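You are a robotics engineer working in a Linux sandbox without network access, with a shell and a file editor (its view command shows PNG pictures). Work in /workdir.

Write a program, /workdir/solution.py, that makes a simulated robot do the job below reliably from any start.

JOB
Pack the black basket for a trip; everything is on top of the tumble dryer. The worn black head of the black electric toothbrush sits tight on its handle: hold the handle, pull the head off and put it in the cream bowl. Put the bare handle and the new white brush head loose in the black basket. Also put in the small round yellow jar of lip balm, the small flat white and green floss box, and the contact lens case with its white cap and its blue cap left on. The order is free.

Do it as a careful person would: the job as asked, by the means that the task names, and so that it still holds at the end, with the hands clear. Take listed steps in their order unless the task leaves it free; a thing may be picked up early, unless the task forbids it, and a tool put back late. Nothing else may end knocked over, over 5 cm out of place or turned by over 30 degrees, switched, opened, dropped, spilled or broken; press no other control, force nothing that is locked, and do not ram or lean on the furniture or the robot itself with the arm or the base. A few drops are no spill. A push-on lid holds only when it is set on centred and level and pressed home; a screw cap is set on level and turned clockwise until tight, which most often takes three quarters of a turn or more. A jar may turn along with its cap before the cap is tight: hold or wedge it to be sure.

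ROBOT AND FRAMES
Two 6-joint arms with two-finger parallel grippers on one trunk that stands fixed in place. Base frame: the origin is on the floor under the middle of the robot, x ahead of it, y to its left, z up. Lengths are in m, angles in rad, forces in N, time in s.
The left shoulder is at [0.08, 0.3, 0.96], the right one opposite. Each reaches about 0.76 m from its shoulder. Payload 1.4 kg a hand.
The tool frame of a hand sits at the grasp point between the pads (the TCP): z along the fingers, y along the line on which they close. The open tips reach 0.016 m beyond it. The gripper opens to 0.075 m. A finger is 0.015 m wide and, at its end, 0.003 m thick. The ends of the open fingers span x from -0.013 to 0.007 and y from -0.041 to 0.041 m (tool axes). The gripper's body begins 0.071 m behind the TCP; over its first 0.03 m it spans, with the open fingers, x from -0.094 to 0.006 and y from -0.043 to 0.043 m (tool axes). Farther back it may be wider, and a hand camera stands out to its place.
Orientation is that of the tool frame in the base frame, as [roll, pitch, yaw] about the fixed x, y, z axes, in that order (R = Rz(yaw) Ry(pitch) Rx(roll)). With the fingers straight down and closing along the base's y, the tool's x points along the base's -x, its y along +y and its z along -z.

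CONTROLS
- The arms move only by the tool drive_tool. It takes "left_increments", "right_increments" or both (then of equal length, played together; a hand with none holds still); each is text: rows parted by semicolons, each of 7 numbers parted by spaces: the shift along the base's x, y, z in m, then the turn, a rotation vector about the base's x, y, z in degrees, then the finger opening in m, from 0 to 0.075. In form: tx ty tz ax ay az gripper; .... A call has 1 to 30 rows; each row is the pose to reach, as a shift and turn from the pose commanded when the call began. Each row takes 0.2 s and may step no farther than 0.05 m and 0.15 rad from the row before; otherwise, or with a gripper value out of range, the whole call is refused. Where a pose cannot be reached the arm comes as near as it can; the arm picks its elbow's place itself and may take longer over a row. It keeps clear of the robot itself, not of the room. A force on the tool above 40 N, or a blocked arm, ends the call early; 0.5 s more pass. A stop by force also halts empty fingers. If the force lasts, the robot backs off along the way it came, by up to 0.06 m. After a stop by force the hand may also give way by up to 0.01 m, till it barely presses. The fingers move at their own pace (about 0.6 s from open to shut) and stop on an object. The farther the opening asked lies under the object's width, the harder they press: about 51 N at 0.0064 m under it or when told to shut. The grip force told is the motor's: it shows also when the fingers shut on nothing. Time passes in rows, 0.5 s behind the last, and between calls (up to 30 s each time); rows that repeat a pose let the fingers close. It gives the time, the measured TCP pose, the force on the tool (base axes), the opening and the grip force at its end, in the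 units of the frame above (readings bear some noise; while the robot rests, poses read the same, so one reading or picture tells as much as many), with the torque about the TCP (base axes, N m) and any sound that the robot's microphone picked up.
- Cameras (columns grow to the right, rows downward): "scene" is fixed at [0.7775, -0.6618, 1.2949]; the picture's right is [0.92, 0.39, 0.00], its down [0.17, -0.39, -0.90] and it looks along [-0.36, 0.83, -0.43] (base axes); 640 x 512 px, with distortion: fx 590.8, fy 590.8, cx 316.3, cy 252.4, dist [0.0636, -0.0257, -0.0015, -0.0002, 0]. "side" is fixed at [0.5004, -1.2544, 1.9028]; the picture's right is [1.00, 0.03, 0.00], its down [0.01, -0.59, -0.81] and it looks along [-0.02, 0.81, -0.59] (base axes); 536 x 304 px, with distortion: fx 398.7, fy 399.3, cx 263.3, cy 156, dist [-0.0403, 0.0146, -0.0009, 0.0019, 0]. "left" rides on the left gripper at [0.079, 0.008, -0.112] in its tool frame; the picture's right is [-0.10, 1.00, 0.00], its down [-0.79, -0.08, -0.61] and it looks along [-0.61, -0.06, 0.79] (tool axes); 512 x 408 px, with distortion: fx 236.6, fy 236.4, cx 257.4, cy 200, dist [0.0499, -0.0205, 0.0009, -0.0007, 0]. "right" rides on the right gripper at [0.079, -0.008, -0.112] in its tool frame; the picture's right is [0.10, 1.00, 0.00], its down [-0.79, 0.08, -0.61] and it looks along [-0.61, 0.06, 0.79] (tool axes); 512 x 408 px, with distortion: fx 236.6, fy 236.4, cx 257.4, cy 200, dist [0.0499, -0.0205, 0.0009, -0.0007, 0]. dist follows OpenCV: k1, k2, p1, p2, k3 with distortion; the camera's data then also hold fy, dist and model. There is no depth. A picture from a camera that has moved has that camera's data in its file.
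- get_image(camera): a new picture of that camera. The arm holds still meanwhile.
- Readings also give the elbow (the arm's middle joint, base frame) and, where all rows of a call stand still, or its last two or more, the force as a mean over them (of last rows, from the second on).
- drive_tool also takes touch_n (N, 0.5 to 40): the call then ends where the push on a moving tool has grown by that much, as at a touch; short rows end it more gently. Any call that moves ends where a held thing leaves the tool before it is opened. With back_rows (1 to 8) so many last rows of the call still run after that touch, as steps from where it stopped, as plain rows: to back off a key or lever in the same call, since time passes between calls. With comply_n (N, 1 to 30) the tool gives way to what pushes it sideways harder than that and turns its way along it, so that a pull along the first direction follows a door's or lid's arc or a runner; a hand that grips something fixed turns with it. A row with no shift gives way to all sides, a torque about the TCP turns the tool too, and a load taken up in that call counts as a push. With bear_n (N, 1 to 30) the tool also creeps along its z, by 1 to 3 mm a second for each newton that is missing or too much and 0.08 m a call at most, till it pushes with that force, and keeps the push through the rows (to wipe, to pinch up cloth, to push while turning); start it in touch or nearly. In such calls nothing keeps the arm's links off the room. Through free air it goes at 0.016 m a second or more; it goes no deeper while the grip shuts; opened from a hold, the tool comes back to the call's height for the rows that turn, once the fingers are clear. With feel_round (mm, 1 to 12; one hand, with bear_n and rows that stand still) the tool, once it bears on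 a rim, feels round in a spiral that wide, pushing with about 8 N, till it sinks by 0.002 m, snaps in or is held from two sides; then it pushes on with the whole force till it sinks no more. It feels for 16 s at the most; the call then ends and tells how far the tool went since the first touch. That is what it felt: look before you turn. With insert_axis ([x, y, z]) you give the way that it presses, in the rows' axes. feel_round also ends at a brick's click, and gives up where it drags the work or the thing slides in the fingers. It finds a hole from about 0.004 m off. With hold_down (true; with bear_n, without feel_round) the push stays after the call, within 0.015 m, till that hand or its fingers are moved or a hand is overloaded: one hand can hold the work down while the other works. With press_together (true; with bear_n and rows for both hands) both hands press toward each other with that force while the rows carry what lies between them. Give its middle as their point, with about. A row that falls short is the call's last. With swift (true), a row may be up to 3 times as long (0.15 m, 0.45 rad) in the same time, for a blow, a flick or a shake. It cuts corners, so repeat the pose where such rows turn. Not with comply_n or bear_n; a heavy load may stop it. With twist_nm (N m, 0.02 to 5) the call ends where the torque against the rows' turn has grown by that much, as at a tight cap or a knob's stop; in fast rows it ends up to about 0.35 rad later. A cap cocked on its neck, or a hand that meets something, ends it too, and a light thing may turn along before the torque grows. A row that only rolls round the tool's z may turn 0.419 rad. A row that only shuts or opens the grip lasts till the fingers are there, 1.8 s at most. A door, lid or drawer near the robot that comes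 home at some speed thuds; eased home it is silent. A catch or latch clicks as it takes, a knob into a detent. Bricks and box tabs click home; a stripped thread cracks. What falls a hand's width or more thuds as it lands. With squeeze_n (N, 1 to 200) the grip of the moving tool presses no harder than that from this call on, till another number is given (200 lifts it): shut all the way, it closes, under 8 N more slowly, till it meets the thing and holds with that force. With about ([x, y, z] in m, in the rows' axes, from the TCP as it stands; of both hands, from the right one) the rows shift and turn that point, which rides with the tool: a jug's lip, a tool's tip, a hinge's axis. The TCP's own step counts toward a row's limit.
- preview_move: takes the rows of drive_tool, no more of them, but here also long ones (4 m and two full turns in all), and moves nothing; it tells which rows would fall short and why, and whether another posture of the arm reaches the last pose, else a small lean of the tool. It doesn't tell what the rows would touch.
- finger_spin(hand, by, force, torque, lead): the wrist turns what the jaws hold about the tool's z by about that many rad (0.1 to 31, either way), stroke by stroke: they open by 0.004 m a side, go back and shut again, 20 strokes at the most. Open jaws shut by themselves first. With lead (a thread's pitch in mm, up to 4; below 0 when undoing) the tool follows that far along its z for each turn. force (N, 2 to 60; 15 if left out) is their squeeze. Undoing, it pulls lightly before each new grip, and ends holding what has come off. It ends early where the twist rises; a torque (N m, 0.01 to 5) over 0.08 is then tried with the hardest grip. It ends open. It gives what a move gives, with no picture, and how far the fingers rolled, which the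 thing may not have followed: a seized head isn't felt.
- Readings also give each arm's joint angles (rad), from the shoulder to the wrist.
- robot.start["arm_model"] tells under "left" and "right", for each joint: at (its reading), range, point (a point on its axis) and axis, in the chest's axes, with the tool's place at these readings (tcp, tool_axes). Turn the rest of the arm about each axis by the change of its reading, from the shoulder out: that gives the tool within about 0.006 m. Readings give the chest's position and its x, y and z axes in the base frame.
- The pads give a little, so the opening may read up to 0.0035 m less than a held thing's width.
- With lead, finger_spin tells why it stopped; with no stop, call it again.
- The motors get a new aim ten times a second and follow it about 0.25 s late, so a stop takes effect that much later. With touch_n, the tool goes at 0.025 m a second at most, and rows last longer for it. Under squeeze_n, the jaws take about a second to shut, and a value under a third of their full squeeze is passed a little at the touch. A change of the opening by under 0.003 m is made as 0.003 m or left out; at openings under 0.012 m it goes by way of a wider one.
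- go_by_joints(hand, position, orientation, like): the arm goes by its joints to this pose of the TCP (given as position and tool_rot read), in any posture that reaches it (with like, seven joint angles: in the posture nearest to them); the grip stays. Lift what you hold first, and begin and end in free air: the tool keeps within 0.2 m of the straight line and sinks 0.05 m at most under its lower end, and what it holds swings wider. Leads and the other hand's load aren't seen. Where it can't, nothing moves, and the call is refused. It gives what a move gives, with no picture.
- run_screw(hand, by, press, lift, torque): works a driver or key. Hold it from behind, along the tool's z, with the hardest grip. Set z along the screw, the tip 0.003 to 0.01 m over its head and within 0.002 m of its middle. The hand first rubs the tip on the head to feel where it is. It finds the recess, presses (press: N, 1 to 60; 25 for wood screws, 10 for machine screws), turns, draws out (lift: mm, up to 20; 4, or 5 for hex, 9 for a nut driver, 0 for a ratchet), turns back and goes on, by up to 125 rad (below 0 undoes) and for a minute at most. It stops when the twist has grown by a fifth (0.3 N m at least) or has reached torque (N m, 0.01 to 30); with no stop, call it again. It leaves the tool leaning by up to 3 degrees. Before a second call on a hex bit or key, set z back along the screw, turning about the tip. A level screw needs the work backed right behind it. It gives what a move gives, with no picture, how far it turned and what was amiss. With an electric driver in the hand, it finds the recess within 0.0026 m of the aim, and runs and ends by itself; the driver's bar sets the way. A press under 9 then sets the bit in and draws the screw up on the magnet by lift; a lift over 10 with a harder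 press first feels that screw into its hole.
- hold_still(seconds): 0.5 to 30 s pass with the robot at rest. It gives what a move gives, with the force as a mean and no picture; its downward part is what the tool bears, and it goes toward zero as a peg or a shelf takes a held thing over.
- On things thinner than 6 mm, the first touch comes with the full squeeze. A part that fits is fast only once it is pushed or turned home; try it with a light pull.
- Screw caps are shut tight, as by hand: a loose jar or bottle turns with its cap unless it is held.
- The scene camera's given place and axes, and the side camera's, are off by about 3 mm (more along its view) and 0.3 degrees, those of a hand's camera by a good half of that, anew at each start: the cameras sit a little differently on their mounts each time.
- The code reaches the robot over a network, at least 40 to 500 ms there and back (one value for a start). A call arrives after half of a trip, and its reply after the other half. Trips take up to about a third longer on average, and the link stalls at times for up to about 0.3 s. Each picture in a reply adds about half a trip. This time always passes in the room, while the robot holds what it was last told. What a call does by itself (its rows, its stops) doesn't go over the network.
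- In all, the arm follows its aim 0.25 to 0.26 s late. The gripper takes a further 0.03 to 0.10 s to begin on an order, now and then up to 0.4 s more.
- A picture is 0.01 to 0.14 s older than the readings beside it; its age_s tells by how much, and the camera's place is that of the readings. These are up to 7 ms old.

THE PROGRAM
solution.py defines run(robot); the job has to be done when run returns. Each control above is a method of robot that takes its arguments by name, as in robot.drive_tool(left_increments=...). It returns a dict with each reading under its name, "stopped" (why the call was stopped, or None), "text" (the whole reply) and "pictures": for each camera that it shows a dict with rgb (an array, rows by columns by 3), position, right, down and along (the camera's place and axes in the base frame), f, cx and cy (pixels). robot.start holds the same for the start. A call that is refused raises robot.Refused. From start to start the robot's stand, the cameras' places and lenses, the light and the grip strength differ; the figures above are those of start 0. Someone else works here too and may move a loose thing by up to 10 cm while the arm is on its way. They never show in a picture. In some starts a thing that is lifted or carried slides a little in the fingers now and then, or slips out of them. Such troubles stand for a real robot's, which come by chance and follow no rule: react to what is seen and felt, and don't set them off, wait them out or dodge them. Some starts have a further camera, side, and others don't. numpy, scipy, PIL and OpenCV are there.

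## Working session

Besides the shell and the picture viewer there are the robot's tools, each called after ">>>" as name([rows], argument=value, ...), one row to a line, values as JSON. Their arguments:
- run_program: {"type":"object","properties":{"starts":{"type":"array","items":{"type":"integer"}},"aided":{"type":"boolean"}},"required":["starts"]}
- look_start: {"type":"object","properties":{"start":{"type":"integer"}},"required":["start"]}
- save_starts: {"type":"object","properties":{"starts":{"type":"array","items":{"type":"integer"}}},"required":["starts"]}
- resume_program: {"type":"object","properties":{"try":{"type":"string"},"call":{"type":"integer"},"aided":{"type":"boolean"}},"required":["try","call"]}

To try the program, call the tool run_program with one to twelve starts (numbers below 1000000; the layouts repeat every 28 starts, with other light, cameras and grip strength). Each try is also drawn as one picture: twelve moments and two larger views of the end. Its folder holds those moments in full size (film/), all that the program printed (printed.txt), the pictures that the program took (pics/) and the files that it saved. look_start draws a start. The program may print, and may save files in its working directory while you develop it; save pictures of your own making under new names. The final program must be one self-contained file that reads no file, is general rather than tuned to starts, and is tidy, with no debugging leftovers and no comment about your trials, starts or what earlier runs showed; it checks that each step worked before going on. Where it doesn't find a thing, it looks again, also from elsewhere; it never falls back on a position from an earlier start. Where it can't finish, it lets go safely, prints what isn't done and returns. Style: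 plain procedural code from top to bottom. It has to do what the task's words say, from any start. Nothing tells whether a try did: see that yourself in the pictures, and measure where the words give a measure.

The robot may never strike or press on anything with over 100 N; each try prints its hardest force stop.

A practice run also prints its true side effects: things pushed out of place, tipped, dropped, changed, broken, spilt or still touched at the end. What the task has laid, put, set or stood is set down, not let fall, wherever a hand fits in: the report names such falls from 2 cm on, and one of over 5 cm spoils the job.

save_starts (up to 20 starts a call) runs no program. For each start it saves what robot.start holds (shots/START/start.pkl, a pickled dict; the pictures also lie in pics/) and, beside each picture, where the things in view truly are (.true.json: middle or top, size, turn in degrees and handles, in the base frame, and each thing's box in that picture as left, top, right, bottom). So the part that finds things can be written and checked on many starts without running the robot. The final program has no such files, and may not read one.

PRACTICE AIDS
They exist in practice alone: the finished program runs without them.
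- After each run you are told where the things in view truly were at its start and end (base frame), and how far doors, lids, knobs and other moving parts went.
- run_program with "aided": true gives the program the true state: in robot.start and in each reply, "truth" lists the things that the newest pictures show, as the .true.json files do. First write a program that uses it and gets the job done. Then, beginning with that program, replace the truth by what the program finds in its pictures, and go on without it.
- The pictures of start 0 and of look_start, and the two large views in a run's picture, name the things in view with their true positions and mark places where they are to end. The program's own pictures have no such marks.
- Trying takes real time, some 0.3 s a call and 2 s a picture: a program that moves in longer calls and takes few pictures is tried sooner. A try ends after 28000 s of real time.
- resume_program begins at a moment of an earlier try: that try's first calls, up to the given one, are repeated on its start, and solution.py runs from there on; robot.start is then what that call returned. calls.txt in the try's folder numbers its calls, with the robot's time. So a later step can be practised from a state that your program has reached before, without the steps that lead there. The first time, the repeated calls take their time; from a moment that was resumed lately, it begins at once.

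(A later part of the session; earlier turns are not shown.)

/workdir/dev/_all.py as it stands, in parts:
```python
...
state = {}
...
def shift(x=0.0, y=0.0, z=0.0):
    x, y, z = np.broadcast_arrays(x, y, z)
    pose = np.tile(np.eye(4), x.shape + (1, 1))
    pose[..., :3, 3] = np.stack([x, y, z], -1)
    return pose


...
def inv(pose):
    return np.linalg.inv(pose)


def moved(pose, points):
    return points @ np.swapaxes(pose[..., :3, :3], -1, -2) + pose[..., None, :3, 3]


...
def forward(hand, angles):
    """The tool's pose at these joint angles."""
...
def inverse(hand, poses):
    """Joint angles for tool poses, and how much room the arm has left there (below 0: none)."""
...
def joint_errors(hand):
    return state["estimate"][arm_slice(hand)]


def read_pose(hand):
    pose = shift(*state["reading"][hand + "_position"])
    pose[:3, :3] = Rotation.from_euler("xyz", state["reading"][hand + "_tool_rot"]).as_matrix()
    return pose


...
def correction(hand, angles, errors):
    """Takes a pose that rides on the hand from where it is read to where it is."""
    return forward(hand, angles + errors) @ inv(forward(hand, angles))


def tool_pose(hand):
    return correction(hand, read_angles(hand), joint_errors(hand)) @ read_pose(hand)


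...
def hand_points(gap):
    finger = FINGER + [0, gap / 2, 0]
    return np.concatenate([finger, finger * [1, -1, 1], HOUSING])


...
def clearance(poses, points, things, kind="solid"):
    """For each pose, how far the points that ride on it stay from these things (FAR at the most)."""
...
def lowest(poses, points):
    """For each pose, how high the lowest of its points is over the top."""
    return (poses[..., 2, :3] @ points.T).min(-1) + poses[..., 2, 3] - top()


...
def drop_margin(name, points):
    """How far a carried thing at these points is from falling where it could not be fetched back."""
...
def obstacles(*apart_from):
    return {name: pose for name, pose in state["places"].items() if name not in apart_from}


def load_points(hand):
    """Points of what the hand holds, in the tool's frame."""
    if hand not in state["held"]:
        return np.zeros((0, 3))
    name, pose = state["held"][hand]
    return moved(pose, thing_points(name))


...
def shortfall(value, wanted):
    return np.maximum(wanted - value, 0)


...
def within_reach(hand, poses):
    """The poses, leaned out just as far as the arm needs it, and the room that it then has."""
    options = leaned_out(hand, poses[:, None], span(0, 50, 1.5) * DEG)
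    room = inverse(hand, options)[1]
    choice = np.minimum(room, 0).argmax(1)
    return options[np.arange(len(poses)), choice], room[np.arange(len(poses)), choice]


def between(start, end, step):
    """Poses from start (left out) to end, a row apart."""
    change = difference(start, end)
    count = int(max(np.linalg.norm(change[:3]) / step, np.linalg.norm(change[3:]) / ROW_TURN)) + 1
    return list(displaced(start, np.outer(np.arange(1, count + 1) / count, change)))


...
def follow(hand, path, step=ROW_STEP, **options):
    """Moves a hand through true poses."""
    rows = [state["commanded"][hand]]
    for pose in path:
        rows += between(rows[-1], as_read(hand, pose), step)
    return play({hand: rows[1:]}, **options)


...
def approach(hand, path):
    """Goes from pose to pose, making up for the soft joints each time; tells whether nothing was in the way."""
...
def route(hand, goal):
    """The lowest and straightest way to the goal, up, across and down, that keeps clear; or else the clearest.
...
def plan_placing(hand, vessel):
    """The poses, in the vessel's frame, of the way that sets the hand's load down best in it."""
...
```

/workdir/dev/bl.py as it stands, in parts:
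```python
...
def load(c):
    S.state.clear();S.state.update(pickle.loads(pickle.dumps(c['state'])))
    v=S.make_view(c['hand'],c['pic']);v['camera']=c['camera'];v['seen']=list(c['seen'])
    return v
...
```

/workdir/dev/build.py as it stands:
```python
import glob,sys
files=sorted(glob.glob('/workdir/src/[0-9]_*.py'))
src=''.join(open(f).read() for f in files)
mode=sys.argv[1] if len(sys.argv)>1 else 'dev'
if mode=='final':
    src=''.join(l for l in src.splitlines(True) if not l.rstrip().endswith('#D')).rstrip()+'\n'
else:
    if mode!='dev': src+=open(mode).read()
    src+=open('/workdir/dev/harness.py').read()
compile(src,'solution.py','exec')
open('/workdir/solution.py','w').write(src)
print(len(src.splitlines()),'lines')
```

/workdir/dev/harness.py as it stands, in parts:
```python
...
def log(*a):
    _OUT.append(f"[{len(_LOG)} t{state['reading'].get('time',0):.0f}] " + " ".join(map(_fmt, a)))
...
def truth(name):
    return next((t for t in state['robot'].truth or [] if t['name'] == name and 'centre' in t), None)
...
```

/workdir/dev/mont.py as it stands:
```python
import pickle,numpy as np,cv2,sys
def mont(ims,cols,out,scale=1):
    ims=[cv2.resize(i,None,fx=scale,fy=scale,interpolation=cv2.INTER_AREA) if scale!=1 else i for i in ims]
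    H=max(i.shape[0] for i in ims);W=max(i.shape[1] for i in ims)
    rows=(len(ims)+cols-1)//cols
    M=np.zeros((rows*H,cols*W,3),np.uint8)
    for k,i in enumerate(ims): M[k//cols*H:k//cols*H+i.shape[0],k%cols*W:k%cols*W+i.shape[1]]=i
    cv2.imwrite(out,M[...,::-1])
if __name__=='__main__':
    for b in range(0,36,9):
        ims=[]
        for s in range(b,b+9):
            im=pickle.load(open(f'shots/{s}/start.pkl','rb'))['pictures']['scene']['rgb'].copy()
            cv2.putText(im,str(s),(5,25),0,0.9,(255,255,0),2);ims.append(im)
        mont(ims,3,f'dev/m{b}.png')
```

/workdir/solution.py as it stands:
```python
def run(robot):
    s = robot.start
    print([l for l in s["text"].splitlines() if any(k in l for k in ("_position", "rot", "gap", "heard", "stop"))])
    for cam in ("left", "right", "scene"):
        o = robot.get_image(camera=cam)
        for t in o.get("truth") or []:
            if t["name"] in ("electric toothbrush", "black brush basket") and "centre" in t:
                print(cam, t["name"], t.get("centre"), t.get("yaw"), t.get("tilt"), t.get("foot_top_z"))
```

View /workdir/dev/v.png

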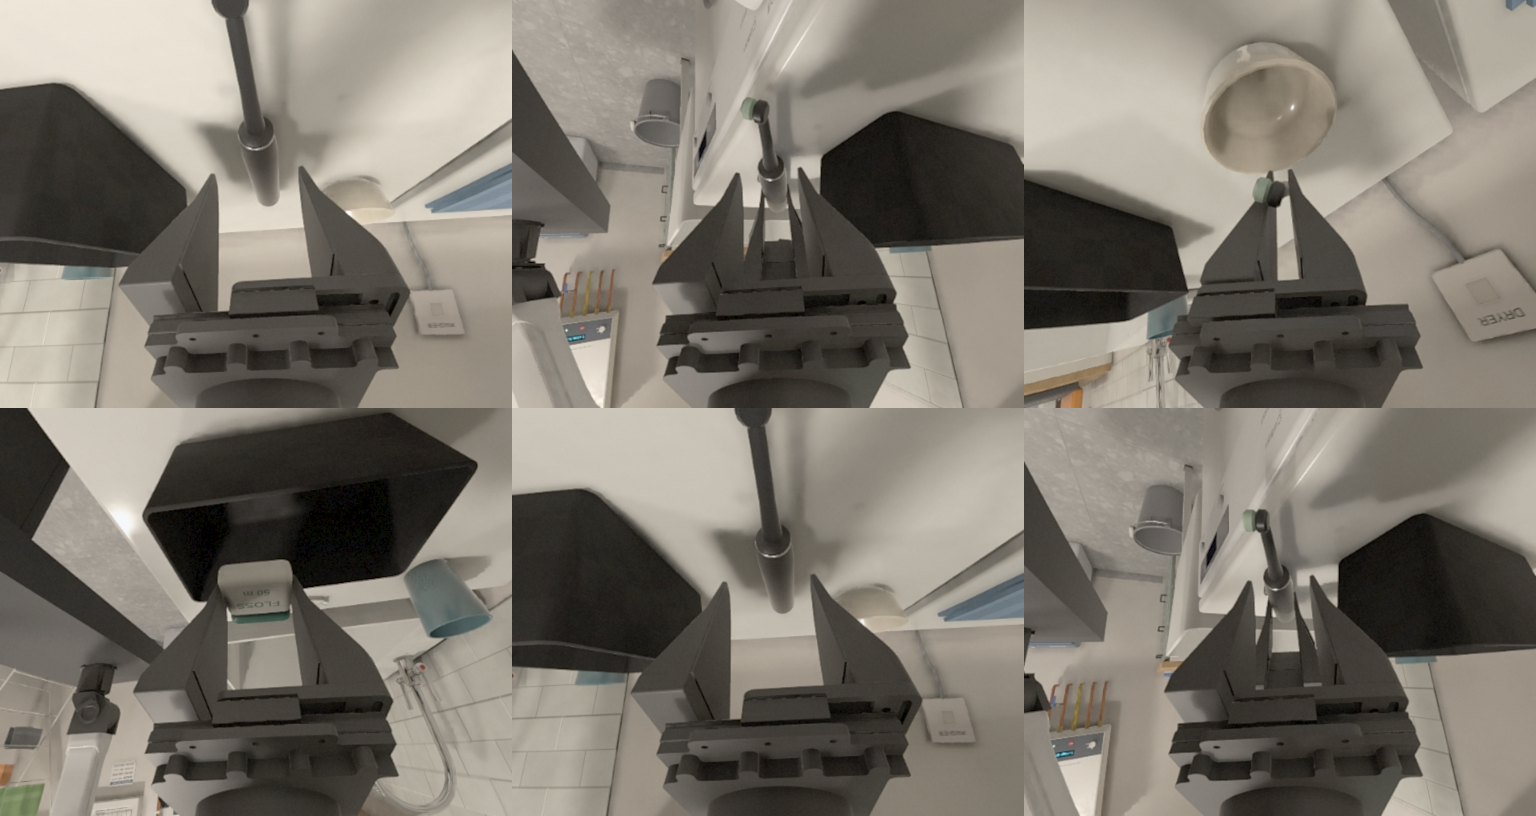

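>>> resume_program(try="038_start106", call=145, aided=true)

```text
start 106: the program ran to its end; ended at 233 s after 3 calls; force stops 0; side effects: toothbrush is still touched; toothbrush/cap is still touched; picture: runs/046_start106/film.png
truly, at the start (base frame, m): electric toothbrush middle [0.506, 0.22, 0.866], turned -90.0 degrees; black brush basket top [0.48, 0.08, 0.853], turned 0.0 degrees; lip balm jar middle [0.54, -0.03, 0.863], turned -90.0 degrees; sealed floss box middle [0.47, 0.32, 0.858], turned -90.0 degrees; contact lens case middle [0.45, -0.04, 0.856], turned 0.0 degrees; new brush head middle [0.519, -0.131, 0.856], turned 0.0 degrees; worn brush head middle [0.389, 0.22, 0.865], turned -90.0 degrees; tumble dryer water tank middle [0.378, 0.308, 0.768], slid to 0.0 (shut 0.0, open 0.2); lather bowl middle [0.6, 0.32, 0.873], turned -90.0 degrees; tumble dryer start button middle [0.304, -0.135, 0.76], slid to -0.0 (shut 0.0, open 0.002); tumble dryer program dial middle [0.296, 0.125, 0.776], turned to 0.0 degrees (shut 0.0, open 315.0); black brush basket middle [0.48, 0.08, 0.895], turned 0.0 degrees; washing machine start button middle [0.324, 0.495, 0.76], slid to -0.0 (shut 0.0, open 0.002); white lens case cap middle [0.434, -0.04, 0.86], turned 0.0 degrees; blue lens case cap middle [0.466, -0.04, 0.86], turned 0.0 degrees; tumble dryer power button middle [0.304, -0.03, 0.76], slid to -0.0 (shut 0.0, open 0.002)
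truly, at the end (base frame, m): electric toothbrush middle [0.423, -0.105, 0.876], turned -151.0 degrees; black brush basket top [0.48, 0.08, 0.853], turned 0.0 degrees; lip balm jar middle [0.516, 0.089, 0.867], turned -68.0 degrees; sealed floss box middle [0.448, 0.073, 0.862], turned -179.0 degrees; new brush head middle [0.437, 0.103, 0.868], turned -47.0 degrees; worn brush head middle [0.303, 0.09, 0.88], turned -111.0 degrees; tumble dryer program dial middle [0.296, 0.125, 0.776], turned to 0.0 degrees (shut 0.0, open 315.0); tumble dryer start button middle [0.304, -0.135, 0.76], slid to -0.0 (shut 0.0, open 0.002); tumble dryer power button middle [0.304, -0.03, 0.76], slid to -0.0 (shut 0.0, open 0.002); black brush basket middle [0.48, 0.08, 0.895], turned 0.0 degrees; blue lens case cap middle [0.482, 0.1, 0.869], turned 97.0 degrees; white lens case cap middle [0.487, 0.068, 0.869], turned 97.0 degrees; tumble dryer water tank middle [0.378, 0.308, 0.768], slid to 0.0 (shut 0.0, open 0.2); tooth mug middle [0.7, -0.1, 0.898], turned -90.0 degrees; lather bowl middle [0.6, 0.32, 0.873], turned -90.0 degrees; washing machine start button middle [0.324, 0.495, 0.76], slid to -0.0 (shut 0.0, open 0.002)
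truly, parts that move: tumble dryer water tank slides from 0 (shut) to 200 (open) mm: 0 at the start, 0 to 0 on the way, 0 at the end; tumble dryer start button slides from 0 (shut) to 2 (open) mm: -0 at the start, -0 to -0 on the way, -0 at the end; tumble dryer program dial turns from 0 (shut) to 315 (open) degrees: 0 at the start, 0 to 0 on the way, 0 at the end; washing machine start button slides from 0 (shut) to 2 (open) mm: -0 at the start, -0 to -0 on the way, -0 at the end; tumble dryer power button slides from 0 (shut) to 2 (open) mm: -0 at the start, -0 to -0 on the way, -0 at the end; washing machine power button slides from 0 (shut) to 2 (open) mm: -0 at the start, -0 to -0 on the way, -0 at the end
['left_position: [0.2984, 0.0876, 0.896]', 'left_tool_rot: [3.107, 0.754, 2.031]', 'left_finger_gap: 0.009', 'right_position: [0.4288, -0.1229, 0.8828]', 'right_tool_rot: [3.093, 0.63, -1.133]', 'right_finger_gap: 0.0272', 'heard: pop']
left electric toothbrush [0.423, -0.105, 0.876] -151.0 90 [0.857, 0.895]
left black brush basket [0.48, 0.08, 0.895] 0.0 0 [0.85, 0.94]
right electric toothbrush [0.423, -0.105, 0.876] -151.0 90 [0.857, 0.895]
right black brush basket [0.48, 0.08, 0.895] 0.0 0 [0.85, 0.94]
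scene electric toothbrush [0.423, -0.105, 0.876] -151.0 90 [0.857, 0.895]
scene black brush basket [0.48, 0.08, 0.895] 0.0 0 [0.85, 0.94]
```

```bash
cd /workdir/dev && cat > t33.py <<'EOF'
import pickle,json,cv2,numpy as np
from lib import *
from scipy.spatial.transform import Rotation as R
start,L=pickle.load(open('/workdir/runs/039_start106/log.pkl','rb'))
S.log=lambda *a:print(*a); 
def setpose(h,p,r):
    T=S.shift(*p);T[:3,:3]=R.from_euler('xyz',r).as_matrix();a=S.inverse(h,T)[0]
    rd=dict(S.state['reading']);rd[h+'_position']=p;rd[h+'_tool_rot']=r;rd[h+'_joint angles']=np.insert(a,2,0);S.state['reading']=rd
for case in (0,1):
    S.state.update(pickle.loads(pickle.dumps(L[141][3])))
    print(S.state['held'].keys(),S.state['known top'],S.state['reading']['left_position'])
    if case:
        setpose('left',[0.2984,0.0876,0.896],[3.107,0.754,2.031]);setpose('right',[0.4288,-0.1229,0.8828],[3.093,0.63,-1.133])
    way=S.plan_placing('left','bowl');goal=S.state['places']['bowl']@way[0]
    path,m=S.route('left',goal);print('margin',m)
    pts=np.concatenate([S.hand_points(0.01),S.load_points('left')])
    for P in path:
        Rm=P[:3,:3]
        print(P[:3,3].round(3),'yaw %.0f'%np.degrees(np.arctan2(-Rm[0,1],Rm[1,1])),'tilt %.0f'%np.degrees(np.arccos(-Rm[2,2])),'clr %.3f'%S.clearance(P[None],pts,S.obstacles())[0],'drop %.3f'%S.drop_margin('worn head',S.moved(P,S.load_points('left')).mean(0)))
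EOF
python t33.py
```

```text
dict_keys(['left', 'right']) (array([ 0.34629069, -0.14471875]), array([0.73268058, 0.36342266])) [0.2972, 0.0587, 0.8946]
plan worn head left [-0.00443369  0.00533008  0.01712959] [-54.  21.  14.   0.] 0.027797903021854906
margin 0.002999987158833369
[0.296 0.073 0.904] yaw -56 tilt 38 clr 0.030 drop -0.035
[0.296 0.073 0.921] yaw -56 tilt 38 clr 0.030 drop -0.035
[0.296 0.073 0.939] yaw -56 tilt 38 clr 0.030 drop -0.035
[0.296 0.073 0.956] yaw -56 tilt 38 clr 0.030 drop -0.035
[0.296 0.073 0.974] yaw -56 tilt 38 clr 0.030 drop -0.035
[0.296 0.073 0.991] yaw -56 tilt 38 clr 0.030 drop -0.035
[0.296 0.073 0.991] yaw -56 tilt 38 clr 0.030 drop -0.035
[0.314 0.089 0.991] yaw -56 tilt 38 clr 0.030 drop -0.017
[0.332 0.106 0.991] yaw -55 tilt 37 clr 0.030 drop 0.001
[0.35  0.123 0.991] yaw -54 tilt 36 clr 0.030 drop 0.019
[0.368 0.139 0.991] yaw -54 tilt 35 clr 0.030 drop 0.004
[0.386 0.156 0.991] yaw -53 tilt 34 clr 0.030 drop 0.011
[0.404 0.173 0.991] yaw -53 tilt 33 clr 0.030 drop 0.027
[0.422 0.189 0.991] yaw -52 tilt 33 clr 0.030 drop 0.044
[0.44  0.206 0.991] yaw -52 tilt 32 clr 0.030 drop 0.060
[0.458 0.223 0.991] yaw -52 tilt 31 clr 0.030 drop 0.077
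[0.476 0.239 0.991] yaw -51 tilt 30 clr 0.030 drop 0.093
[0.494 0.256 0.991] yaw -51 tilt 29 clr 0.030 drop 0.110
[0.512 0.273 0.991] yaw -51 tilt 28 clr 0.030 drop 0.105
[0.53  0.289 0.991] yaw -51 tilt 28 clr 0.030 drop 0.089
[0.548 0.306 0.991] yaw -51 tilt 27 clr 0.030 drop 0.072
[0.566 0.322 0.991] yaw -50 tilt 26 clr 0.030 drop 0.055
[0.584 0.339 0.991] yaw -50 tilt 25 clr 0.030 drop 0.039
[0.584 0.339 0.974] yaw -50 tilt 25 clr 0.030 drop 0.039
[0.584 0.339 0.956] yaw -50 tilt 25 clr 0.030 drop 0.039
[0.584 0.339 0.939] yaw -50 tilt 25 clr 0.022 drop 0.039
dict_keys(['left', 'right']) (array([ 0.34629069, -0.14471875]), array([0.73268058, 0.36342266])) [0.2972, 0.0587, 0.8946]
plan worn head left [-0.00443369  0.00533008  0.01712959] [-54.  21.  14.   0.] 0.027797903021854906
margin 0.001727567538619041
[0.296 0.101 0.906] yaw -59 tilt 39 clr 0.030 drop -0.035
[0.296 0.101 0.924] yaw -59 tilt 39 clr 0.030 drop -0.035
[0.296 0.101 0.942] yaw -59 tilt 39 clr 0.030 drop -0.035
[0.296 0.101 0.96 ] yaw -59 tilt 39 clr 0.030 drop -0.035
[0.296 0.101 0.978] yaw -59 tilt 39 clr 0.030 drop -0.035
[0.296 0.101 0.978] yaw -59 tilt 39 clr 0.030 drop -0.035
[0.314 0.116 0.978] yaw -58 tilt 38 clr 0.030 drop -0.017
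[0.332 0.131 0.978] yaw -58 tilt 37 clr 0.030 drop 0.001
[0.35  0.146 0.978] yaw -57 tilt 36 clr 0.026 drop 0.019
[0.368 0.161 0.978] yaw -56 tilt 35 clr 0.025 drop 0.016
[0.386 0.175 0.978] yaw -55 tilt 34 clr 0.025 drop 0.030
[0.404 0.19  0.978] yaw -55 tilt 34 clr 0.030 drop 0.045
[0.422 0.205 0.978] yaw -54 tilt 33 clr 0.030 drop 0.060
[0.44  0.22  0.978] yaw -53 tilt 32 clr 0.030 drop 0.075
[0.458 0.235 0.978] yaw -53 tilt 31 clr 0.030 drop 0.089
[0.476 0.25  0.978] yaw -52 tilt 30 clr 0.030 drop 0.104
[0.494 0.265 0.978] yaw -52 tilt 29 clr 0.030 drop 0.113
[0.512 0.28  0.978] yaw -52 tilt 29 clr 0.030 drop 0.098
[0.53  0.294 0.978] yaw -51 tilt 28 clr 0.030 drop 0.083
[0.548 0.309 0.978] yaw -51 tilt 27 clr 0.030 drop 0.069
[0.566 0.324 0.978] yaw -51 tilt 26 clr 0.030 drop 0.054
[0.584 0.339 0.978] yaw -50 tilt 25 clr 0.030 drop 0.039
[0.584 0.339 0.958] yaw -50 tilt 25 clr 0.030 drop 0.039
[0.584 0.339 0.939] yaw -50 tilt 25 clr 0.022 drop 0.039/workdir/dev/t33.py:19: DeprecationWarning: Conversion of an array with ndim > 0 to a scalar is deprecated, and will error in future. Ensure you extract a single element from your array before performing this operation. (Deprecated NumPy 1.25.)
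  print(P[:3,3].round(3),'yaw %.0f'%np.degrees(np.arctan2(-Rm[0,1],Rm[1,1])),'tilt %.0f'%np.degrees(np.arccos(-Rm[2,2])),'clr %.3f'%S.clearance(P[None],pts,S.obstacles())[0],'drop %.3f'%S.drop_margin('worn head',S.moved(P,S.load_points('left')).mean(0)))
```

```bash
cd /workdir/dev && cat > t33.py <<'EOF'
import pickle,json,cv2,numpy as np,warnings
warnings.simplefilter('ignore')
from lib import *
from scipy.spatial.transform import Rotation as R
start,L=pickle.load(open('/workdir/runs/039_start106/log.pkl','rb'))
S.log=lambda *a:None
def cam(p):
    T=S.shift(*p['position']);T[:3,:3]=R.from_matrix(np.transpose([p[k] for k in('right','down','along')])).as_matrix();return T
S.state.update(L[143][3]); mount=S.inv(S.read_pose('left'))@cam(L[143][2]['pictures']['left'])
def setpose(h,p,r):
    T=S.shift(*p);T[:3,:3]=R.from_euler('xyz',r).as_matrix();a=S.inverse(h,T)[0]
    rd=dict(S.state['reading']);rd[h+'_position']=p;rd[h+'_tool_rot']=r;rd[h+'_joint angles']=np.insert(a,2,0);S.state['reading']=rd
S.state.update(pickle.loads(pickle.dumps(L[141][3])))
G=cam(json.load(open('/workdir/runs/038_start106/pics/177_left.json')))@S.inv(mount)
setpose('left',G[:3,3],R.from_matrix(G[:3,:3]).as_euler('xyz'));goal=S.tool_pose('left')
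setpose('left',[0.2984,0.0876,0.896],[3.107,0.754,2.031]);setpose('right',[0.4288,-0.1229,0.8828],[3.093,0.63,-1.133])
pts=np.concatenate([S.hand_points(0.01),S.load_points('left')])
for dz in (0,.01):
  path,m=S.route('left',S.shift(0,0,dz)@goal);print('margin',m)
  for P in path:
    Rm=P[:3,:3]
    print(P[:3,3].round(3),'yaw %.0f'%np.degrees(np.arctan2(-Rm[0,1],Rm[1,1])),'tilt %.0f'%np.degrees(np.arccos(-Rm[2,2])),'clr %.3f'%S.clearance(P[None],pts,S.obstacles())[0],'drop %.3f'%S.drop_margin('worn head',S.moved(P,S.load_points('left')).mean(0,keepdims=True))[0])
EOF
python t33.py
```

```text
margin 0.0011206711828708645
[0.296 0.101 0.888] yaw -59 tilt 39 clr 0.030 drop -0.035
[0.296 0.101 0.888] yaw -59 tilt 39 clr 0.030 drop -0.035
[0.306 0.126 0.892] yaw -58 tilt 38 clr 0.030 drop -0.026
[0.316 0.15  0.896] yaw -56 tilt 37 clr 0.030 drop -0.015
[0.327 0.173 0.899] yaw -55 tilt 36 clr 0.030 drop -0.004
[0.339 0.196 0.903] yaw -53 tilt 36 clr 0.030 drop 0.008
[0.353 0.217 0.907] yaw -52 tilt 35 clr 0.030 drop 0.021
[0.368 0.236 0.91 ] yaw -50 tilt 34 clr 0.030 drop 0.037
[0.385 0.253 0.914] yaw -49 tilt 33 clr 0.030 drop 0.054
[0.404 0.268 0.918] yaw -48 tilt 32 clr 0.030 drop 0.073
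[0.425 0.282 0.921] yaw -47 tilt 32 clr 0.030 drop 0.094
[0.448 0.293 0.925] yaw -45 tilt 31 clr 0.030 drop 0.085
[0.473 0.303 0.929] yaw -44 tilt 30 clr 0.030 drop 0.075
[0.499 0.311 0.932] yaw -43 tilt 29 clr 0.030 drop 0.067
[0.526 0.318 0.936] yaw -42 tilt 29 clr 0.028 drop 0.059
[0.554 0.325 0.94 ] yaw -41 tilt 28 clr 0.024 drop 0.053
[0.583 0.331 0.943] yaw -40 tilt 27 clr 0.027 drop 0.047
[0.583 0.331 0.943] yaw -40 tilt 27 clr 0.027 drop 0.047
margin 0.0018221128244721302
[0.296 0.101 0.888] yaw -59 tilt 39 clr 0.030 drop -0.035
[0.296 0.101 0.888] yaw -59 tilt 39 clr 0.030 drop -0.035
[0.306 0.126 0.893] yaw -58 tilt 38 clr 0.030 drop -0.026
[0.316 0.15  0.897] yaw -56 tilt 37 clr 0.030 drop -0.015
[0.327 0.173 0.901] yaw -55 tilt 36 clr 0.030 drop -0.004
[0.339 0.196 0.906] yaw -53 tilt 36 clr 0.030 drop 0.008
[0.353 0.217 0.91 ] yaw -52 tilt 35 clr 0.030 drop 0.021
[0.368 0.236 0.914] yaw -50 tilt 34 clr 0.030 drop 0.037
[0.385 0.253 0.919] yaw -49 tilt 33 clr 0.030 drop 0.054
[0.404 0.268 0.923] yaw -48 tilt 32 clr 0.030 drop 0.073
[0.425 0.282 0.927] yaw -47 tilt 32 clr 0.030 drop 0.094
[0.448 0.293 0.932] yaw -45 tilt 31 clr 0.030 drop 0.085
[0.473 0.303 0.936] yaw -44 tilt 30 clr 0.030 drop 0.075
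[0.499 0.311 0.94 ] yaw -43 tilt 29 clr 0.030 drop 0.067
[0.526 0.318 0.945] yaw -42 tilt 29 clr 0.030 drop 0.059
[0.554 0.325 0.949] yaw -41 tilt 28 clr 0.030 drop 0.053
[0.583 0.331 0.953] yaw -40 tilt 27 clr 0.030 drop 0.047
[0.583 0.331 0.953] yaw -40 tilt 27 clr 0.030 drop 0.047
```

>>> resume_program(try="038_start106", call=146, aided=true)

```text
start 106: the program ran to its end; ended at 239 s after 3 calls; force stops 0; side effects: right basket was pushed out of place; toothbrush is still touched; toothbrush/cap is still touched; picture: runs/047_start106/film.png
truly, at the start (base frame, m): electric toothbrush middle [0.506, 0.22, 0.866], turned -90.0 degrees; black brush basket top [0.48, 0.08, 0.853], turned 0.0 degrees; lip balm jar middle [0.54, -0.03, 0.863], turned -90.0 degrees; sealed floss box middle [0.47, 0.32, 0.858], turned -90.0 degrees; contact lens case middle [0.45, -0.04, 0.856], turned 0.0 degrees; new brush head middle [0.519, -0.131, 0.856], turned 0.0 degrees; worn brush head middle [0.389, 0.22, 0.865], turned -90.0 degrees; tumble dryer water tank middle [0.378, 0.308, 0.768], slid to 0.0 (shut 0.0, open 0.2); lather bowl middle [0.6, 0.32, 0.873], turned -90.0 degrees; tumble dryer start button middle [0.304, -0.135, 0.76], slid to -0.0 (shut 0.0, open 0.002); tumble dryer program dial middle [0.296, 0.125, 0.776], turned to 0.0 degrees (shut 0.0, open 315.0); black brush basket middle [0.48, 0.08, 0.895], turned 0.0 degrees; washing machine start button middle [0.324, 0.495, 0.76], slid to -0.0 (shut 0.0, open 0.002); white lens case cap middle [0.434, -0.04, 0.86], turned 0.0 degrees; blue lens case cap middle [0.466, -0.04, 0.86], turned 0.0 degrees; tumble dryer power button middle [0.304, -0.03, 0.76], slid to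 -0.0 (shut 0.0, open 0.002)
truly, at the end (base frame, m): electric toothbrush middle [0.423, -0.105, 0.876], turned -151.0 degrees; black brush basket top [0.532, 0.1, 0.853], turned -22.0 degrees; lip balm jar middle [0.571, 0.094, 0.867], turned -91.0 degrees; worn brush head middle [0.597, 0.31, 0.941], turned -89.0 degrees; lather bowl middle [0.6, 0.32, 0.873], turned -90.0 degrees; tumble dryer start button middle [0.304, -0.135, 0.76], slid to -0.0 (shut 0.0, open 0.002); tumble dryer power button middle [0.304, -0.03, 0.76], slid to -0.0 (shut 0.0, open 0.002); blue lens case cap middle [0.544, 0.116, 0.868], turned 75.0 degrees; black brush basket middle [0.532, 0.1, 0.895], turned -22.0 degrees; tooth mug middle [0.7, -0.1, 0.898], turned -90.0 degrees; tumble dryer water tank middle [0.378, 0.308, 0.768], slid to 0.0 (shut 0.0, open 0.2); blue hand towel middle [0.581, 0.585, 0.858], its own corners [[0.428, 0.484, 0.855], [0.728, 0.484, 0.854], [0.729, 0.492, 0.863], [0.431, 0.493, 0.864]], 58% lying open; tumble dryer program dial middle [0.296, 0.125, 0.776], turned to 0.0 degrees (shut 0.0, open 315.0); washing machine start button middle [0.324, 0.495, 0.76], slid to -0.0 (shut 0.0, open 0.002); washing machine power button middle [0.324, 0.6, 0.76], slid to -0.0 (shut 0.0, open 0.002)
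truly, parts that move: tumble dryer water tank slides from 0 (shut) to 200 (open) mm: 0 at the start, 0 to 0 on the way, 0 at the end; tumble dryer start button slides from 0 (shut) to 2 (open) mm: -0 at the start, -0 to -0 on the way, -0 at the end; tumble dryer program dial turns from 0 (shut) to 315 (open) degrees: 0 at the start, 0 to 0 on the way, 0 at the end; washing machine start button slides from 0 (shut) to 2 (open) mm: -0 at the start, -0 to -0 on the way, -0 at the end; tumble dryer power button slides from 0 (shut) to 2 (open) mm: -0 at the start, -0 to -0 on the way, -0 at the end; tumble dryer door turns from 0 (shut) to 130 (open) degrees: 0 at the start, 0 to 0 on the way, 0 at the end; washing machine power button slides from 0 (shut) to 2 (open) mm: -0 at the start, -0 to -0 on the way, -0 at the end
['left_position: [0.5958, 0.3157, 0.9552]', 'left_tool_rot: [2.798, 0.445, 2.258]', 'left_finger_gap: 0.009', 'right_position: [0.4289, -0.1226, 0.8829]', 'right_tool_rot: [3.093, 0.628, -1.131]', 'right_finger_gap: 0.0272']
left electric toothbrush [0.423, -0.105, 0.876] -151.0 90 [0.858, 0.895]
left black brush basket [0.532, 0.1, 0.895] -22.0 0 [0.85, 0.94]
right electric toothbrush [0.423, -0.105, 0.876] -151.0 90 [0.858, 0.895]
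right black brush basket [0.532, 0.1, 0.895] -22.0 0 [0.85, 0.94]
scene electric toothbrush [0.423, -0.105, 0.876] -151.0 90 [0.858, 0.895]
scene black brush basket [0.532, 0.1, 0.895] -22.0 0 [0.85, 0.94]
```

```bash
cd /workdir && ls runs/046_start106 runs/046_start106/film; tail -5 runs/046_start106/calls.txt; python - <<'EOF'
import pickle,numpy as np
start,L=pickle.load(open('/workdir/runs/039_start106/log.pkl','rb'))
for i in range(139,147):
    n,k,o,s=L[i]; print(i+1,n,o.get('time'),len(k.get('left_increments','').split(';')))
EOF
```

```text
runs/046_start106:
calls.txt
film
film.png
pics
printed.txt
solution.py

runs/046_start106/film:
00_0s.png
01_19s.png
02_42s.png
03_61s.png
04_78s.png
05_96s.png
06_111s.png
07_130s.png
08_156s.png
09_187s.png
10_219s.png
11_233s.png
144 231.5 s drive_tool
145 232.7 s drive_tool
146 232.8 s get_image
147 232.9 s get_image
148 233.0 s get_image
140 drive_tool 223.4 3
141 drive_tool 224.6 3
142 drive_tool 231.0 24
143 drive_tool 232.0 2
144 get_image None 1
145 drive_tool 236.3 14
146 get_image None 1
147 drive_tool 237.5 1
```

```bash
cd /workdir/dev && cat > t34.py <<'EOF'
import pickle,glob,numpy as np,collections
from lib import *
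D=collections.defaultdict(list)
for f in sorted(glob.glob('/workdir/runs/03[3-9]_*/log.pkl')):
    start,L=pickle.load(open(f,'rb'))
    for i in range(len(L)-1):
        n,k,o,s=L[i]
        if n!='drive_tool' or o['stopped'] or 'out of reach' in o['text']: continue
        for h in S.HANDS:
            rows=k.get(h+'_increments','').split(';')
            if len(rows)<8 or len(k)>1: continue
            s2=L[i+1][3]; d=np.array(o[h+'_position'])-s2['commanded'][h][:3,3]
            r=np.array([[float(x) for x in q.split()] for q in rows])
            dz=r[-1,2]-r[-3,2]
            D[s['held'].get(h,('empty',))[0],'up' if dz>0.005 else 'down' if dz<-0.005 else 'level'].append(d)
for k in sorted(D):
    d=np.array(D[k])*1e3; print(k,len(d),'z pct 2/50/98',np.percentile(d[:,2],[2,50,98]).round(),'xy 50/98',np.percentile(np.hypot(d[:,0],d[:,1]),[50,98]).round())
EOF
python t34.py
```

```text
('empty', 'down') 87 z pct 2/50/98 [-4.  0.  6.] xy 50/98 [3. 5.]
('empty', 'level') 102 z pct 2/50/98 [-6. -2.  3.] xy 50/98 [1. 4.]
('empty', 'up') 28 z pct 2/50/98 [-4. -0.  2.] xy 50/98 [2. 5.]
('floss', 'down') 6 z pct 2/50/98 [-3.  3.  5.] xy 50/98 [2. 3.]
('floss', 'level') 3 z pct 2/50/98 [0. 2. 6.] xy 50/98 [3. 4.]
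('handle', 'down') 14 z pct 2/50/98 [-15.  -5.   2.] xy 50/98 [5. 7.]
('handle', 'level') 2 z pct 2/50/98 [-17. -13.  -9.] xy 50/98 [5. 5.]
('lens case', 'down') 5 z pct 2/50/98 [-8. -7.  5.] xy 50/98 [3. 3.]
('lens case', 'level') 3 z pct 2/50/98 [-8. -7. -5.] xy 50/98 [2. 2.]
('lip balm', 'down') 6 z pct 2/50/98 [-16.  -8.  -4.] xy 50/98 [1. 6.]
('lip balm', 'level') 2 z pct 2/50/98 [-9. -9. -8.] xy 50/98 [2. 3.]
('new head', 'down') 8 z pct 2/50/98 [-7. -1.  6.] xy 50/98 [2. 3.]
('toothbrush', 'down') 5 z pct 2/50/98 [-3. -2. -1.] xy 50/98 [5. 6.]
('toothbrush', 'level') 7 z pct 2/50/98 [-10.  -4.  -2.] xy 50/98 [6. 6.]
('toothbrush', 'up') 6 z pct 2/50/98 [-10.  -8.  -2.] xy 50/98 [3. 3.]
('worn head', 'down') 4 z pct 2/50/98 [-7. -4.  9.] xy 50/98 [3. 3.]
('worn head', 'level') 11 z pct 2/50/98 [-9.  2.  5.] xy 50/98 [3. 4.]
```

```bash
cd /workdir/dev && cat > t35.py <<'EOF'
import pickle,json,cv2,numpy as np,warnings,collections
warnings.simplefilter('ignore')
from lib import *
from scipy.spatial.transform import Rotation as R
start,L=pickle.load(open('/workdir/runs/039_start106/log.pkl','rb'))
S.log=lambda *a:None
def setpose(h,p,r):
    T=S.shift(*p);T[:3,:3]=R.from_euler('xyz',r).as_matrix();a=S.inverse(h,T)[0]
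    rd=dict(S.state['reading']);rd[h+'_position']=p;rd[h+'_tool_rot']=r;rd[h+'_joint angles']=np.insert(a,2,0);S.state['reading']=rd
rng=np.random.default_rng(0)
for trial in range(16):
    S.state.update(pickle.loads(pickle.dumps(L[141][3])))
    S.state['estimate'][:12]+=rng.normal(size=12)*0.004
    S.state['places']['basket']=S.shift(*rng.normal(size=2)*0.005)@S.state['places']['basket']
    a,b=S.state['known top'];S.state['known top']=a+rng.normal(size=2)*0.006,b
    setpose('left',[0.5958,0.3157,0.9552],[2.798,0.445,2.258]);goal=S.shift(0,0,rng.normal()*0.004)@S.tool_pose('left')
    setpose('left',[0.2984,0.0876,0.896],[3.107,0.754,2.031]);setpose('right',[0.4288,-0.1229,0.8828],[3.093,0.63,-1.133])
    pts=np.concatenate([S.hand_points(0.01),S.load_points('left')])
    path,m=S.route('left',goal)
    dense=np.array([q for a,b in zip(path,path[1:]) for q in S.between(a,b,0.004)])
    B={'basket':S.state['places']['basket']}
    c=S.clearance(dense,pts,B);i=c.argmin()
    print(len(path),'margin %.4f'%m,'top %.3f'%path[:,2,3].max(),'min clr %.3f'%c[i],dense[i][:3,3].round(3),'mid',path[len(path)//2][:3,3].round(3))
EOF
python t35.py
```

```text
23 margin 0.0009 top 0.978 min clr 0.024 [0.38  0.169 0.978] mid [0.41  0.193 0.978]
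18 margin 0.0009 top 0.944 min clr 0.030 [0.296 0.103 0.886] mid [0.404 0.27  0.917]
18 margin 0.0018 top 0.945 min clr 0.030 [0.297 0.101 0.889] mid [0.405 0.268 0.919]
18 margin 0.0017 top 0.948 min clr 0.027 [0.326 0.172 0.899] mid [0.405 0.27  0.92 ]
18 margin 0.0005 top 0.943 min clr 0.030 [0.296 0.101 0.89 ] mid [0.404 0.268 0.918]
18 margin 0.0019 top 0.945 min clr 0.030 [0.295 0.102 0.886] mid [0.404 0.268 0.917]
18 margin 0.0030 top 0.948 min clr 0.016 [0.348 0.172 0.907] mid [0.404 0.223 0.921]
18 margin 0.0010 top 0.945 min clr 0.011 [0.351 0.176 0.906] mid [0.402 0.221 0.918]
23 margin 0.0023 top 0.979 min clr 0.025 [0.392 0.175 0.979] mid [0.411 0.19  0.979]
18 margin 0.0017 top 0.949 min clr 0.028 [0.329 0.173 0.902] mid [0.406 0.268 0.922]
21 margin 0.0020 top 0.947 min clr 0.030 [0.294 0.101 0.906] mid [0.366 0.235 0.947]
18 margin 0.0021 top 0.947 min clr 0.030 [0.296 0.098 0.889] mid [0.405 0.264 0.92 ]
18 margin 0.0020 top 0.944 min clr 0.030 [0.296 0.099 0.889] mid [0.405 0.266 0.919]
21 margin 0.0030 top 0.948 min clr 0.024 [0.347 0.173 0.948] mid [0.369 0.196 0.948]
18 margin 0.0012 top 0.947 min clr 0.015 [0.347 0.175 0.906] mid [0.404 0.229 0.92 ]
18 margin 0.0018 top 0.949 min clr 0.030 [0.297 0.101 0.889] mid [0.405 0.268 0.921]
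```

```bash
cd /workdir/dev && python - <<'EOF'
import pickle
start,L=pickle.load(open('/workdir/runs/039_start106/log.pkl','rb'))
s=L[141][3]; s={k:v for k,v in s.items() if k!='reading'}
import base64
open('/workdir/dev/expB.py','w').write('''
import pickle as _p, base64 as _b
SNAP=%r
def run(robot):
    state.update(_p.loads(_b.b64decode(SNAP)))
    state["robot"]=robot; state["reading"]=robot.start
    for h in HANDS: state["commanded"][h]=read_pose(h)
    h="left"; home=state["commanded"][h].copy(); start=tool_pose(h)
    G=shift(0.5958,0.3157,0.9552);G[:3,:3]=Rotation.from_euler("xyz",[2.798,0.445,2.258]).as_matrix()
    goal=correction(h,inverse(h,G)[0],joint_errors(h))@G
    pts=np.concatenate([hand_points(0.01),load_points(h)])
    def way(level,x,y):
        ends = inverse(h, np.array([start, goal]))[0]; count=16
        across = forward(h, np.linspace(*ends, count)); across[:, :3, 3] = np.linspace(start[:3, 3], goal[:3, 3], count)
        arc = np.sin(np.linspace(0, np.pi, count))
        raised = shift(x * arc, y * arc, shortfall(across[:, 2, 3], level)) @ across
        path = np.array([start] + between(start, raised[0], 0.02) + list(raised) + between(raised[-1], goal, 0.02))
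        return within_reach(h,path)[0]
    for opt in [(0.978,0,0),(0.948,-0.045,0),(0.88,-0.045,0),(0.963,0,0),(0.948,0,0)]:
        path=way(*opt)
        dense=np.array([q for a,b in zip(path,path[1:]) for q in between(a,b,0.004)])
        c=clearance(dense,pts,{"basket":state["places"]["basket"]}).min()
        c2=clearance(path,pts,{"basket":state["places"]["basket"]}).min()
        follow(h,path[1:],LONG_STEP)
        txt=[l for l in state["reading"]["text"].splitlines() if "reach" in l or "heard" in l]
        robot.get_image(camera="scene"); robot.get_image(camera="left")
        t=truth("black brush basket"); w=truth("worn brush head")
        print(opt,len(path)-1,"clr %%.3f %%.3f"%%(c,c2),t and (t["centre"],t["yaw"]),w and (w["centre"],w["foot_top_z"]),"model foot %%.3f"%%(lowest(tool_pose(h),load_points(h))+top()),txt)
        follow(h,way(1.03,-0.045,0.045)[::-1],LONG_STEP)
        approach(h,[start])
''' % base64.b64encode(pickle.dumps(s)).decode())
EOF
cd /workdir && python dev/build.py dev/expB.py
```

```text
1788 lines
```

>>> resume_program(try="038_start106", call=145, aided=true)

```text
start 106: the program ran to its end; ended at 298 s after 30 calls; force stops 0; side effects: right basket was pushed out of place; toothbrush is still touched; toothbrush/cap is still touched; picture: runs/048_start106/film.png
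truly, at the start (base frame, m): electric toothbrush middle [0.506, 0.22, 0.866], turned -90.0 degrees; black brush basket top [0.48, 0.08, 0.853], turned 0.0 degrees; lip balm jar middle [0.54, -0.03, 0.863], turned -90.0 degrees; sealed floss box middle [0.47, 0.32, 0.858], turned -90.0 degrees; contact lens case middle [0.45, -0.04, 0.856], turned 0.0 degrees; new brush head middle [0.519, -0.131, 0.856], turned 0.0 degrees; worn brush head middle [0.389, 0.22, 0.865], turned -90.0 degrees; tumble dryer water tank middle [0.378, 0.308, 0.768], slid to 0.0 (shut 0.0, open 0.2); lather bowl middle [0.6, 0.32, 0.873], turned -90.0 degrees; tumble dryer start button middle [0.304, -0.135, 0.76], slid to -0.0 (shut 0.0, open 0.002); tumble dryer program dial middle [0.296, 0.125, 0.776], turned to 0.0 degrees (shut 0.0, open 315.0); black brush basket middle [0.48, 0.08, 0.895], turned 0.0 degrees; washing machine start button middle [0.324, 0.495, 0.76], slid to -0.0 (shut 0.0, open 0.002); white lens case cap middle [0.434, -0.04, 0.86], turned 0.0 degrees; blue lens case cap middle [0.466, -0.04, 0.86], turned 0.0 degrees; tumble dryer power button middle [0.304, -0.03, 0.76], slid to -0.0 (shut 0.0, open 0.002)
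truly, at the end (base frame, m): electric toothbrush middle [0.425, -0.104, 0.877], turned -151.0 degrees; black brush basket top [0.559, 0.114, 0.853], turned -43.0 degrees; lip balm jar middle [0.593, 0.095, 0.867], turned -112.0 degrees; worn brush head middle [0.304, 0.093, 0.878], turned -126.0 degrees; tumble dryer power button middle [0.304, -0.03, 0.76], slid to -0.0 (shut 0.0, open 0.002); tumble dryer start button middle [0.304, -0.135, 0.76], slid to -0.0 (shut 0.0, open 0.002); tumble dryer water tank middle [0.378, 0.308, 0.768], slid to 0.0 (shut 0.0, open 0.2); black brush basket middle [0.559, 0.114, 0.895], turned -43.0 degrees; tooth mug middle [0.7, -0.1, 0.898], turned -90.0 degrees; blue lens case cap middle [0.576, 0.126, 0.869], turned 53.0 degrees; lather bowl middle [0.6, 0.32, 0.873], turned -90.0 degrees; washing machine start button middle [0.324, 0.495, 0.76], slid to -0.0 (shut 0.0, open 0.002); tumble dryer door middle [0.303, 0.118, 0.442], turned to 0.0 degrees (shut 0.0, open 130.0)
truly, parts that move: tumble dryer water tank slides from 0 (shut) to 200 (open) mm: 0 at the start, 0 to 0 on the way, 0 at the end; tumble dryer start button slides from 0 (shut) to 2 (open) mm: -0 at the start, -0 to -0 on the way, -0 at the end; tumble dryer program dial turns from 0 (shut) to 315 (open) degrees: 0 at the start, 0 to 0 on the way, 0 at the end; washing machine start button slides from 0 (shut) to 2 (open) mm: -0 at the start, -0 to -0 on the way, -0 at the end; tumble dryer power button slides from 0 (shut) to 2 (open) mm: -0 at the start, -0 to -0 on the way, -0 at the end; tumble dryer door turns from 0 (shut) to 130 (open) degrees: 0 at the start, 0 to 0 on the way, 0 at the end; washing machine power button slides from 0 (shut) to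 2 (open) mm: -0 at the start, -0 to -0 on the way, -0 at the end
(0.978, 0, 0) 23 clr 0.024 0.024 ([0.48, 0.08, 0.895], 0.0) ([0.596, 0.313, 0.935], [0.904, 0.966]) model foot 0.912 []
(0.948, -0.045, 0) 21 clr 0.013 0.014 ([0.48, 0.08, 0.895], 0.0) ([0.596, 0.312, 0.946], [0.915, 0.976]) model foot 0.923 []
(0.88, -0.045, 0) 18 clr 0.011 0.012 ([0.48, 0.08, 0.895], 0.0) ([0.595, 0.312, 0.942], [0.911, 0.972]) model foot 0.919 []
(0.963, 0, 0) 22 clr 0.009 0.009 ([0.556, 0.113, 0.895], -41.0) ([0.596, 0.313, 0.943], [0.913, 0.974]) model foot 0.921 []
(0.948, 0, 0) 21 clr -0.006 -0.006 ([0.559, 0.114, 0.895], -43.0) ([0.597, 0.312, 0.945], [0.914, 0.975]) model foot 0.922 []
```

```bash
cd /workdir && grep -h -B4 "LOST" runs/0[23]*/log.txt | grep "STOP\|LOST" | cut -c1-100 | awk '/STOP/{s=$5" "$6" "$4} /LOST/{print $4,$5,$6,s; s=""}' | sort | head -90; ls -d runs/0[23]*/log.txt | wc -l; grep -c NOVESSEL runs/0[23]*/log.txt | grep -v ":0"
```

```text
floss <0.453,0.273,0.948|1,18,-0>  
floss <0.458,0.320,0.933|-17,18,-0>  
floss <0.461,0.271,0.966|0,18,-0>  
floss <0.462,0.330,0.933|-37,19,-1>  
floss <0.463,0.273,0.982|1,19,-0>  
floss <0.463,0.320,0.949|-1,18,-0>  
floss <0.463,0.320,0.986|-0,19,-0>  
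floss <0.467,0.259,0.949|34,19,0>  
floss <0.506,0.215,0.932|-6,19,0>  
floss <0.510,0.222,0.988|1,20,-0>  
floss <0.511,0.221,0.932|-1,18,0>  
floss <0.516,0.221,0.931|-1,18,-0>  
handle <0.319,0.125,0.942|82,39,-3>  
handle <0.381,0.265,0.950|43,18,2>  5 (left row
handle <0.393,0.054,0.925|75,40,-9>  
handle <0.440,-0.073,0.948|-0,18,-1>  4 (right row
handle <0.455,0.208,0.958|40,47,17>  6 (right row
handle <0.456,0.201,0.963|43,47,16>  5 (right row
handle <0.458,0.190,0.924|34,42,13>  5 (right row
handle <0.460,0.189,0.941|25,45,13>  
handle <0.489,0.166,0.976|50,49,-15>  7 (right row
lens case <0.368,-0.091,0.951|-41,18,2> 
lens case <0.423,-0.086,0.954|-9,13,12> 
lens case <0.429,-0.048,0.981|5,25,4> 
lens case <0.434,-0.047,0.984|-5,16,3> 
lens case <0.435,-0.202,0.979|71,19,1> 
lens case <0.440,-0.090,0.948|-12,10,10> 6 (right row
lens case <0.443,-0.050,0.936|-1,18,-0> 
lens case <0.443,-0.098,0.989|-13,12,4> 
lens case <0.444,-0.043,0.987|-0,15,7> 
lens case <0.444,-0.047,0.958|-1,19,0> 
lens case <0.445,-0.045,0.959|-0,14,8> 
lens case <0.446,-0.096,0.990|-9,13,7> 
lens case <0.446,-0.099,0.983|-1,19,0> 
lens case <0.448,-0.053,0.945|-3,20,3> 
lens case <0.449,-0.093,0.955|-0,20,2> 6 (right row
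lens case <0.450,-0.090,0.963|-0,18,-0> 
lens case <0.451,-0.094,0.983|-1,19,0> 
lens case <0.451,-0.100,0.951|20,29,8> 
lens case <0.454,-0.094,0.954|-1,16,13> 
lens case <0.460,-0.049,0.983|-19,10,10> 6 (right row
lens case <0.461,-0.054,0.967|-1,20,0> 
lens case <0.480,-0.139,0.947|6,25,11> 
lens case <0.485,-0.003,0.970|16,40,15> 
lens case <0.493,-0.145,0.971|-2,17,6> 
lens case <0.495,-0.147,0.913|-0,14,-0> 
lens case <0.496,-0.149,0.972|-2,19,6> 
lens case <0.499,-0.144,0.946|-1,19,1> 
lens case <0.500,-0.145,0.966|0,19,0> 
lens case <0.505,-0.140,0.991|2,16,8> 9 (right row
lens case <0.505,-0.147,0.974|-20,9,12> 
lip balm <0.538,-0.042,0.977|77,36,-4> 
lip balm <0.540,-0.041,0.950|75,35,-1> 
lip balm <0.542,-0.086,0.966|81,36,-4> 
lip balm <0.543,-0.040,0.985|75,39,-3> 
lip balm <0.543,-0.086,0.990|75,35,-4> 
lip balm <0.544,-0.047,0.950|77,35,-2> 
lip balm <0.544,-0.083,0.969|73,34,-2> 
lip balm <0.546,-0.085,0.988|80,36,-6> 
lip balm <0.579,-0.076,0.912|65,40,5> 
lip balm <0.588,-0.137,0.967|70,41,-4> 
lip balm <0.588,-0.140,0.984|66,41,-2> 
lip balm <0.589,-0.022,0.957|36,42,14> 
lip balm <0.591,-0.138,0.941|66,39,-1> 
lip balm <0.594,-0.136,0.939|64,38,-2> 
lip balm <0.597,-0.067,0.963|39,42,13> 
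lip balm <0.603,-0.069,0.953|46,44,12> 
lip balm <0.607,-0.016,0.956|29,44,15> 
lip balm <0.611,-0.067,0.973|41,46,13> 
lip balm <0.620,-0.083,0.961|5,41,1> 
lip balm <0.633,-0.129,0.964|27,43,14> 
lip balm <0.645,-0.131,0.958|27,45,13> 
lip balm <0.650,-0.045,0.986|6,49,17> 
lip balm <0.660,-0.130,0.916|12,40,14> 
lip balm <0.663,-0.127,0.965|9,45,16> 
new head <0.468,-0.213,0.982|-22,18,-1> 
new head <0.480,-0.224,0.981|-14,18,-0> 
new head <0.503,-0.131,0.928|-16,19,-1> 
new head <0.504,-0.186,0.950|-15,18,-0> 
new head <0.506,-0.171,0.948|-22,19,0> 
new head <0.507,-0.137,0.973|-14,20,0> 
new head <0.509,-0.141,0.964|-15,19,0> 
new head <0.510,-0.185,0.971|-13,19,-0> 
new head <0.519,-0.178,0.968|-11,19,0> 
new head <0.559,-0.225,0.968|-12,21,1> 
new head <0.568,-0.212,0.948|-37,25,2> 
toothbrush <0.461,0.191,0.932|-9,25,-16>  7 (left row
toothbrush <0.461,0.214,0.932|-1,34,-0>  5 (left row
toothbrush <0.465,0.171,0.930|-0,33,0>  5 (left row
worn head <0.356,0.301,0.927|-100,23,-2> 
76
runs/022_start30/log.txt:1
runs/022_start39/log.txt:1
runs/024_start52/log.txt:1
runs/027_start73/log.txt:1
```

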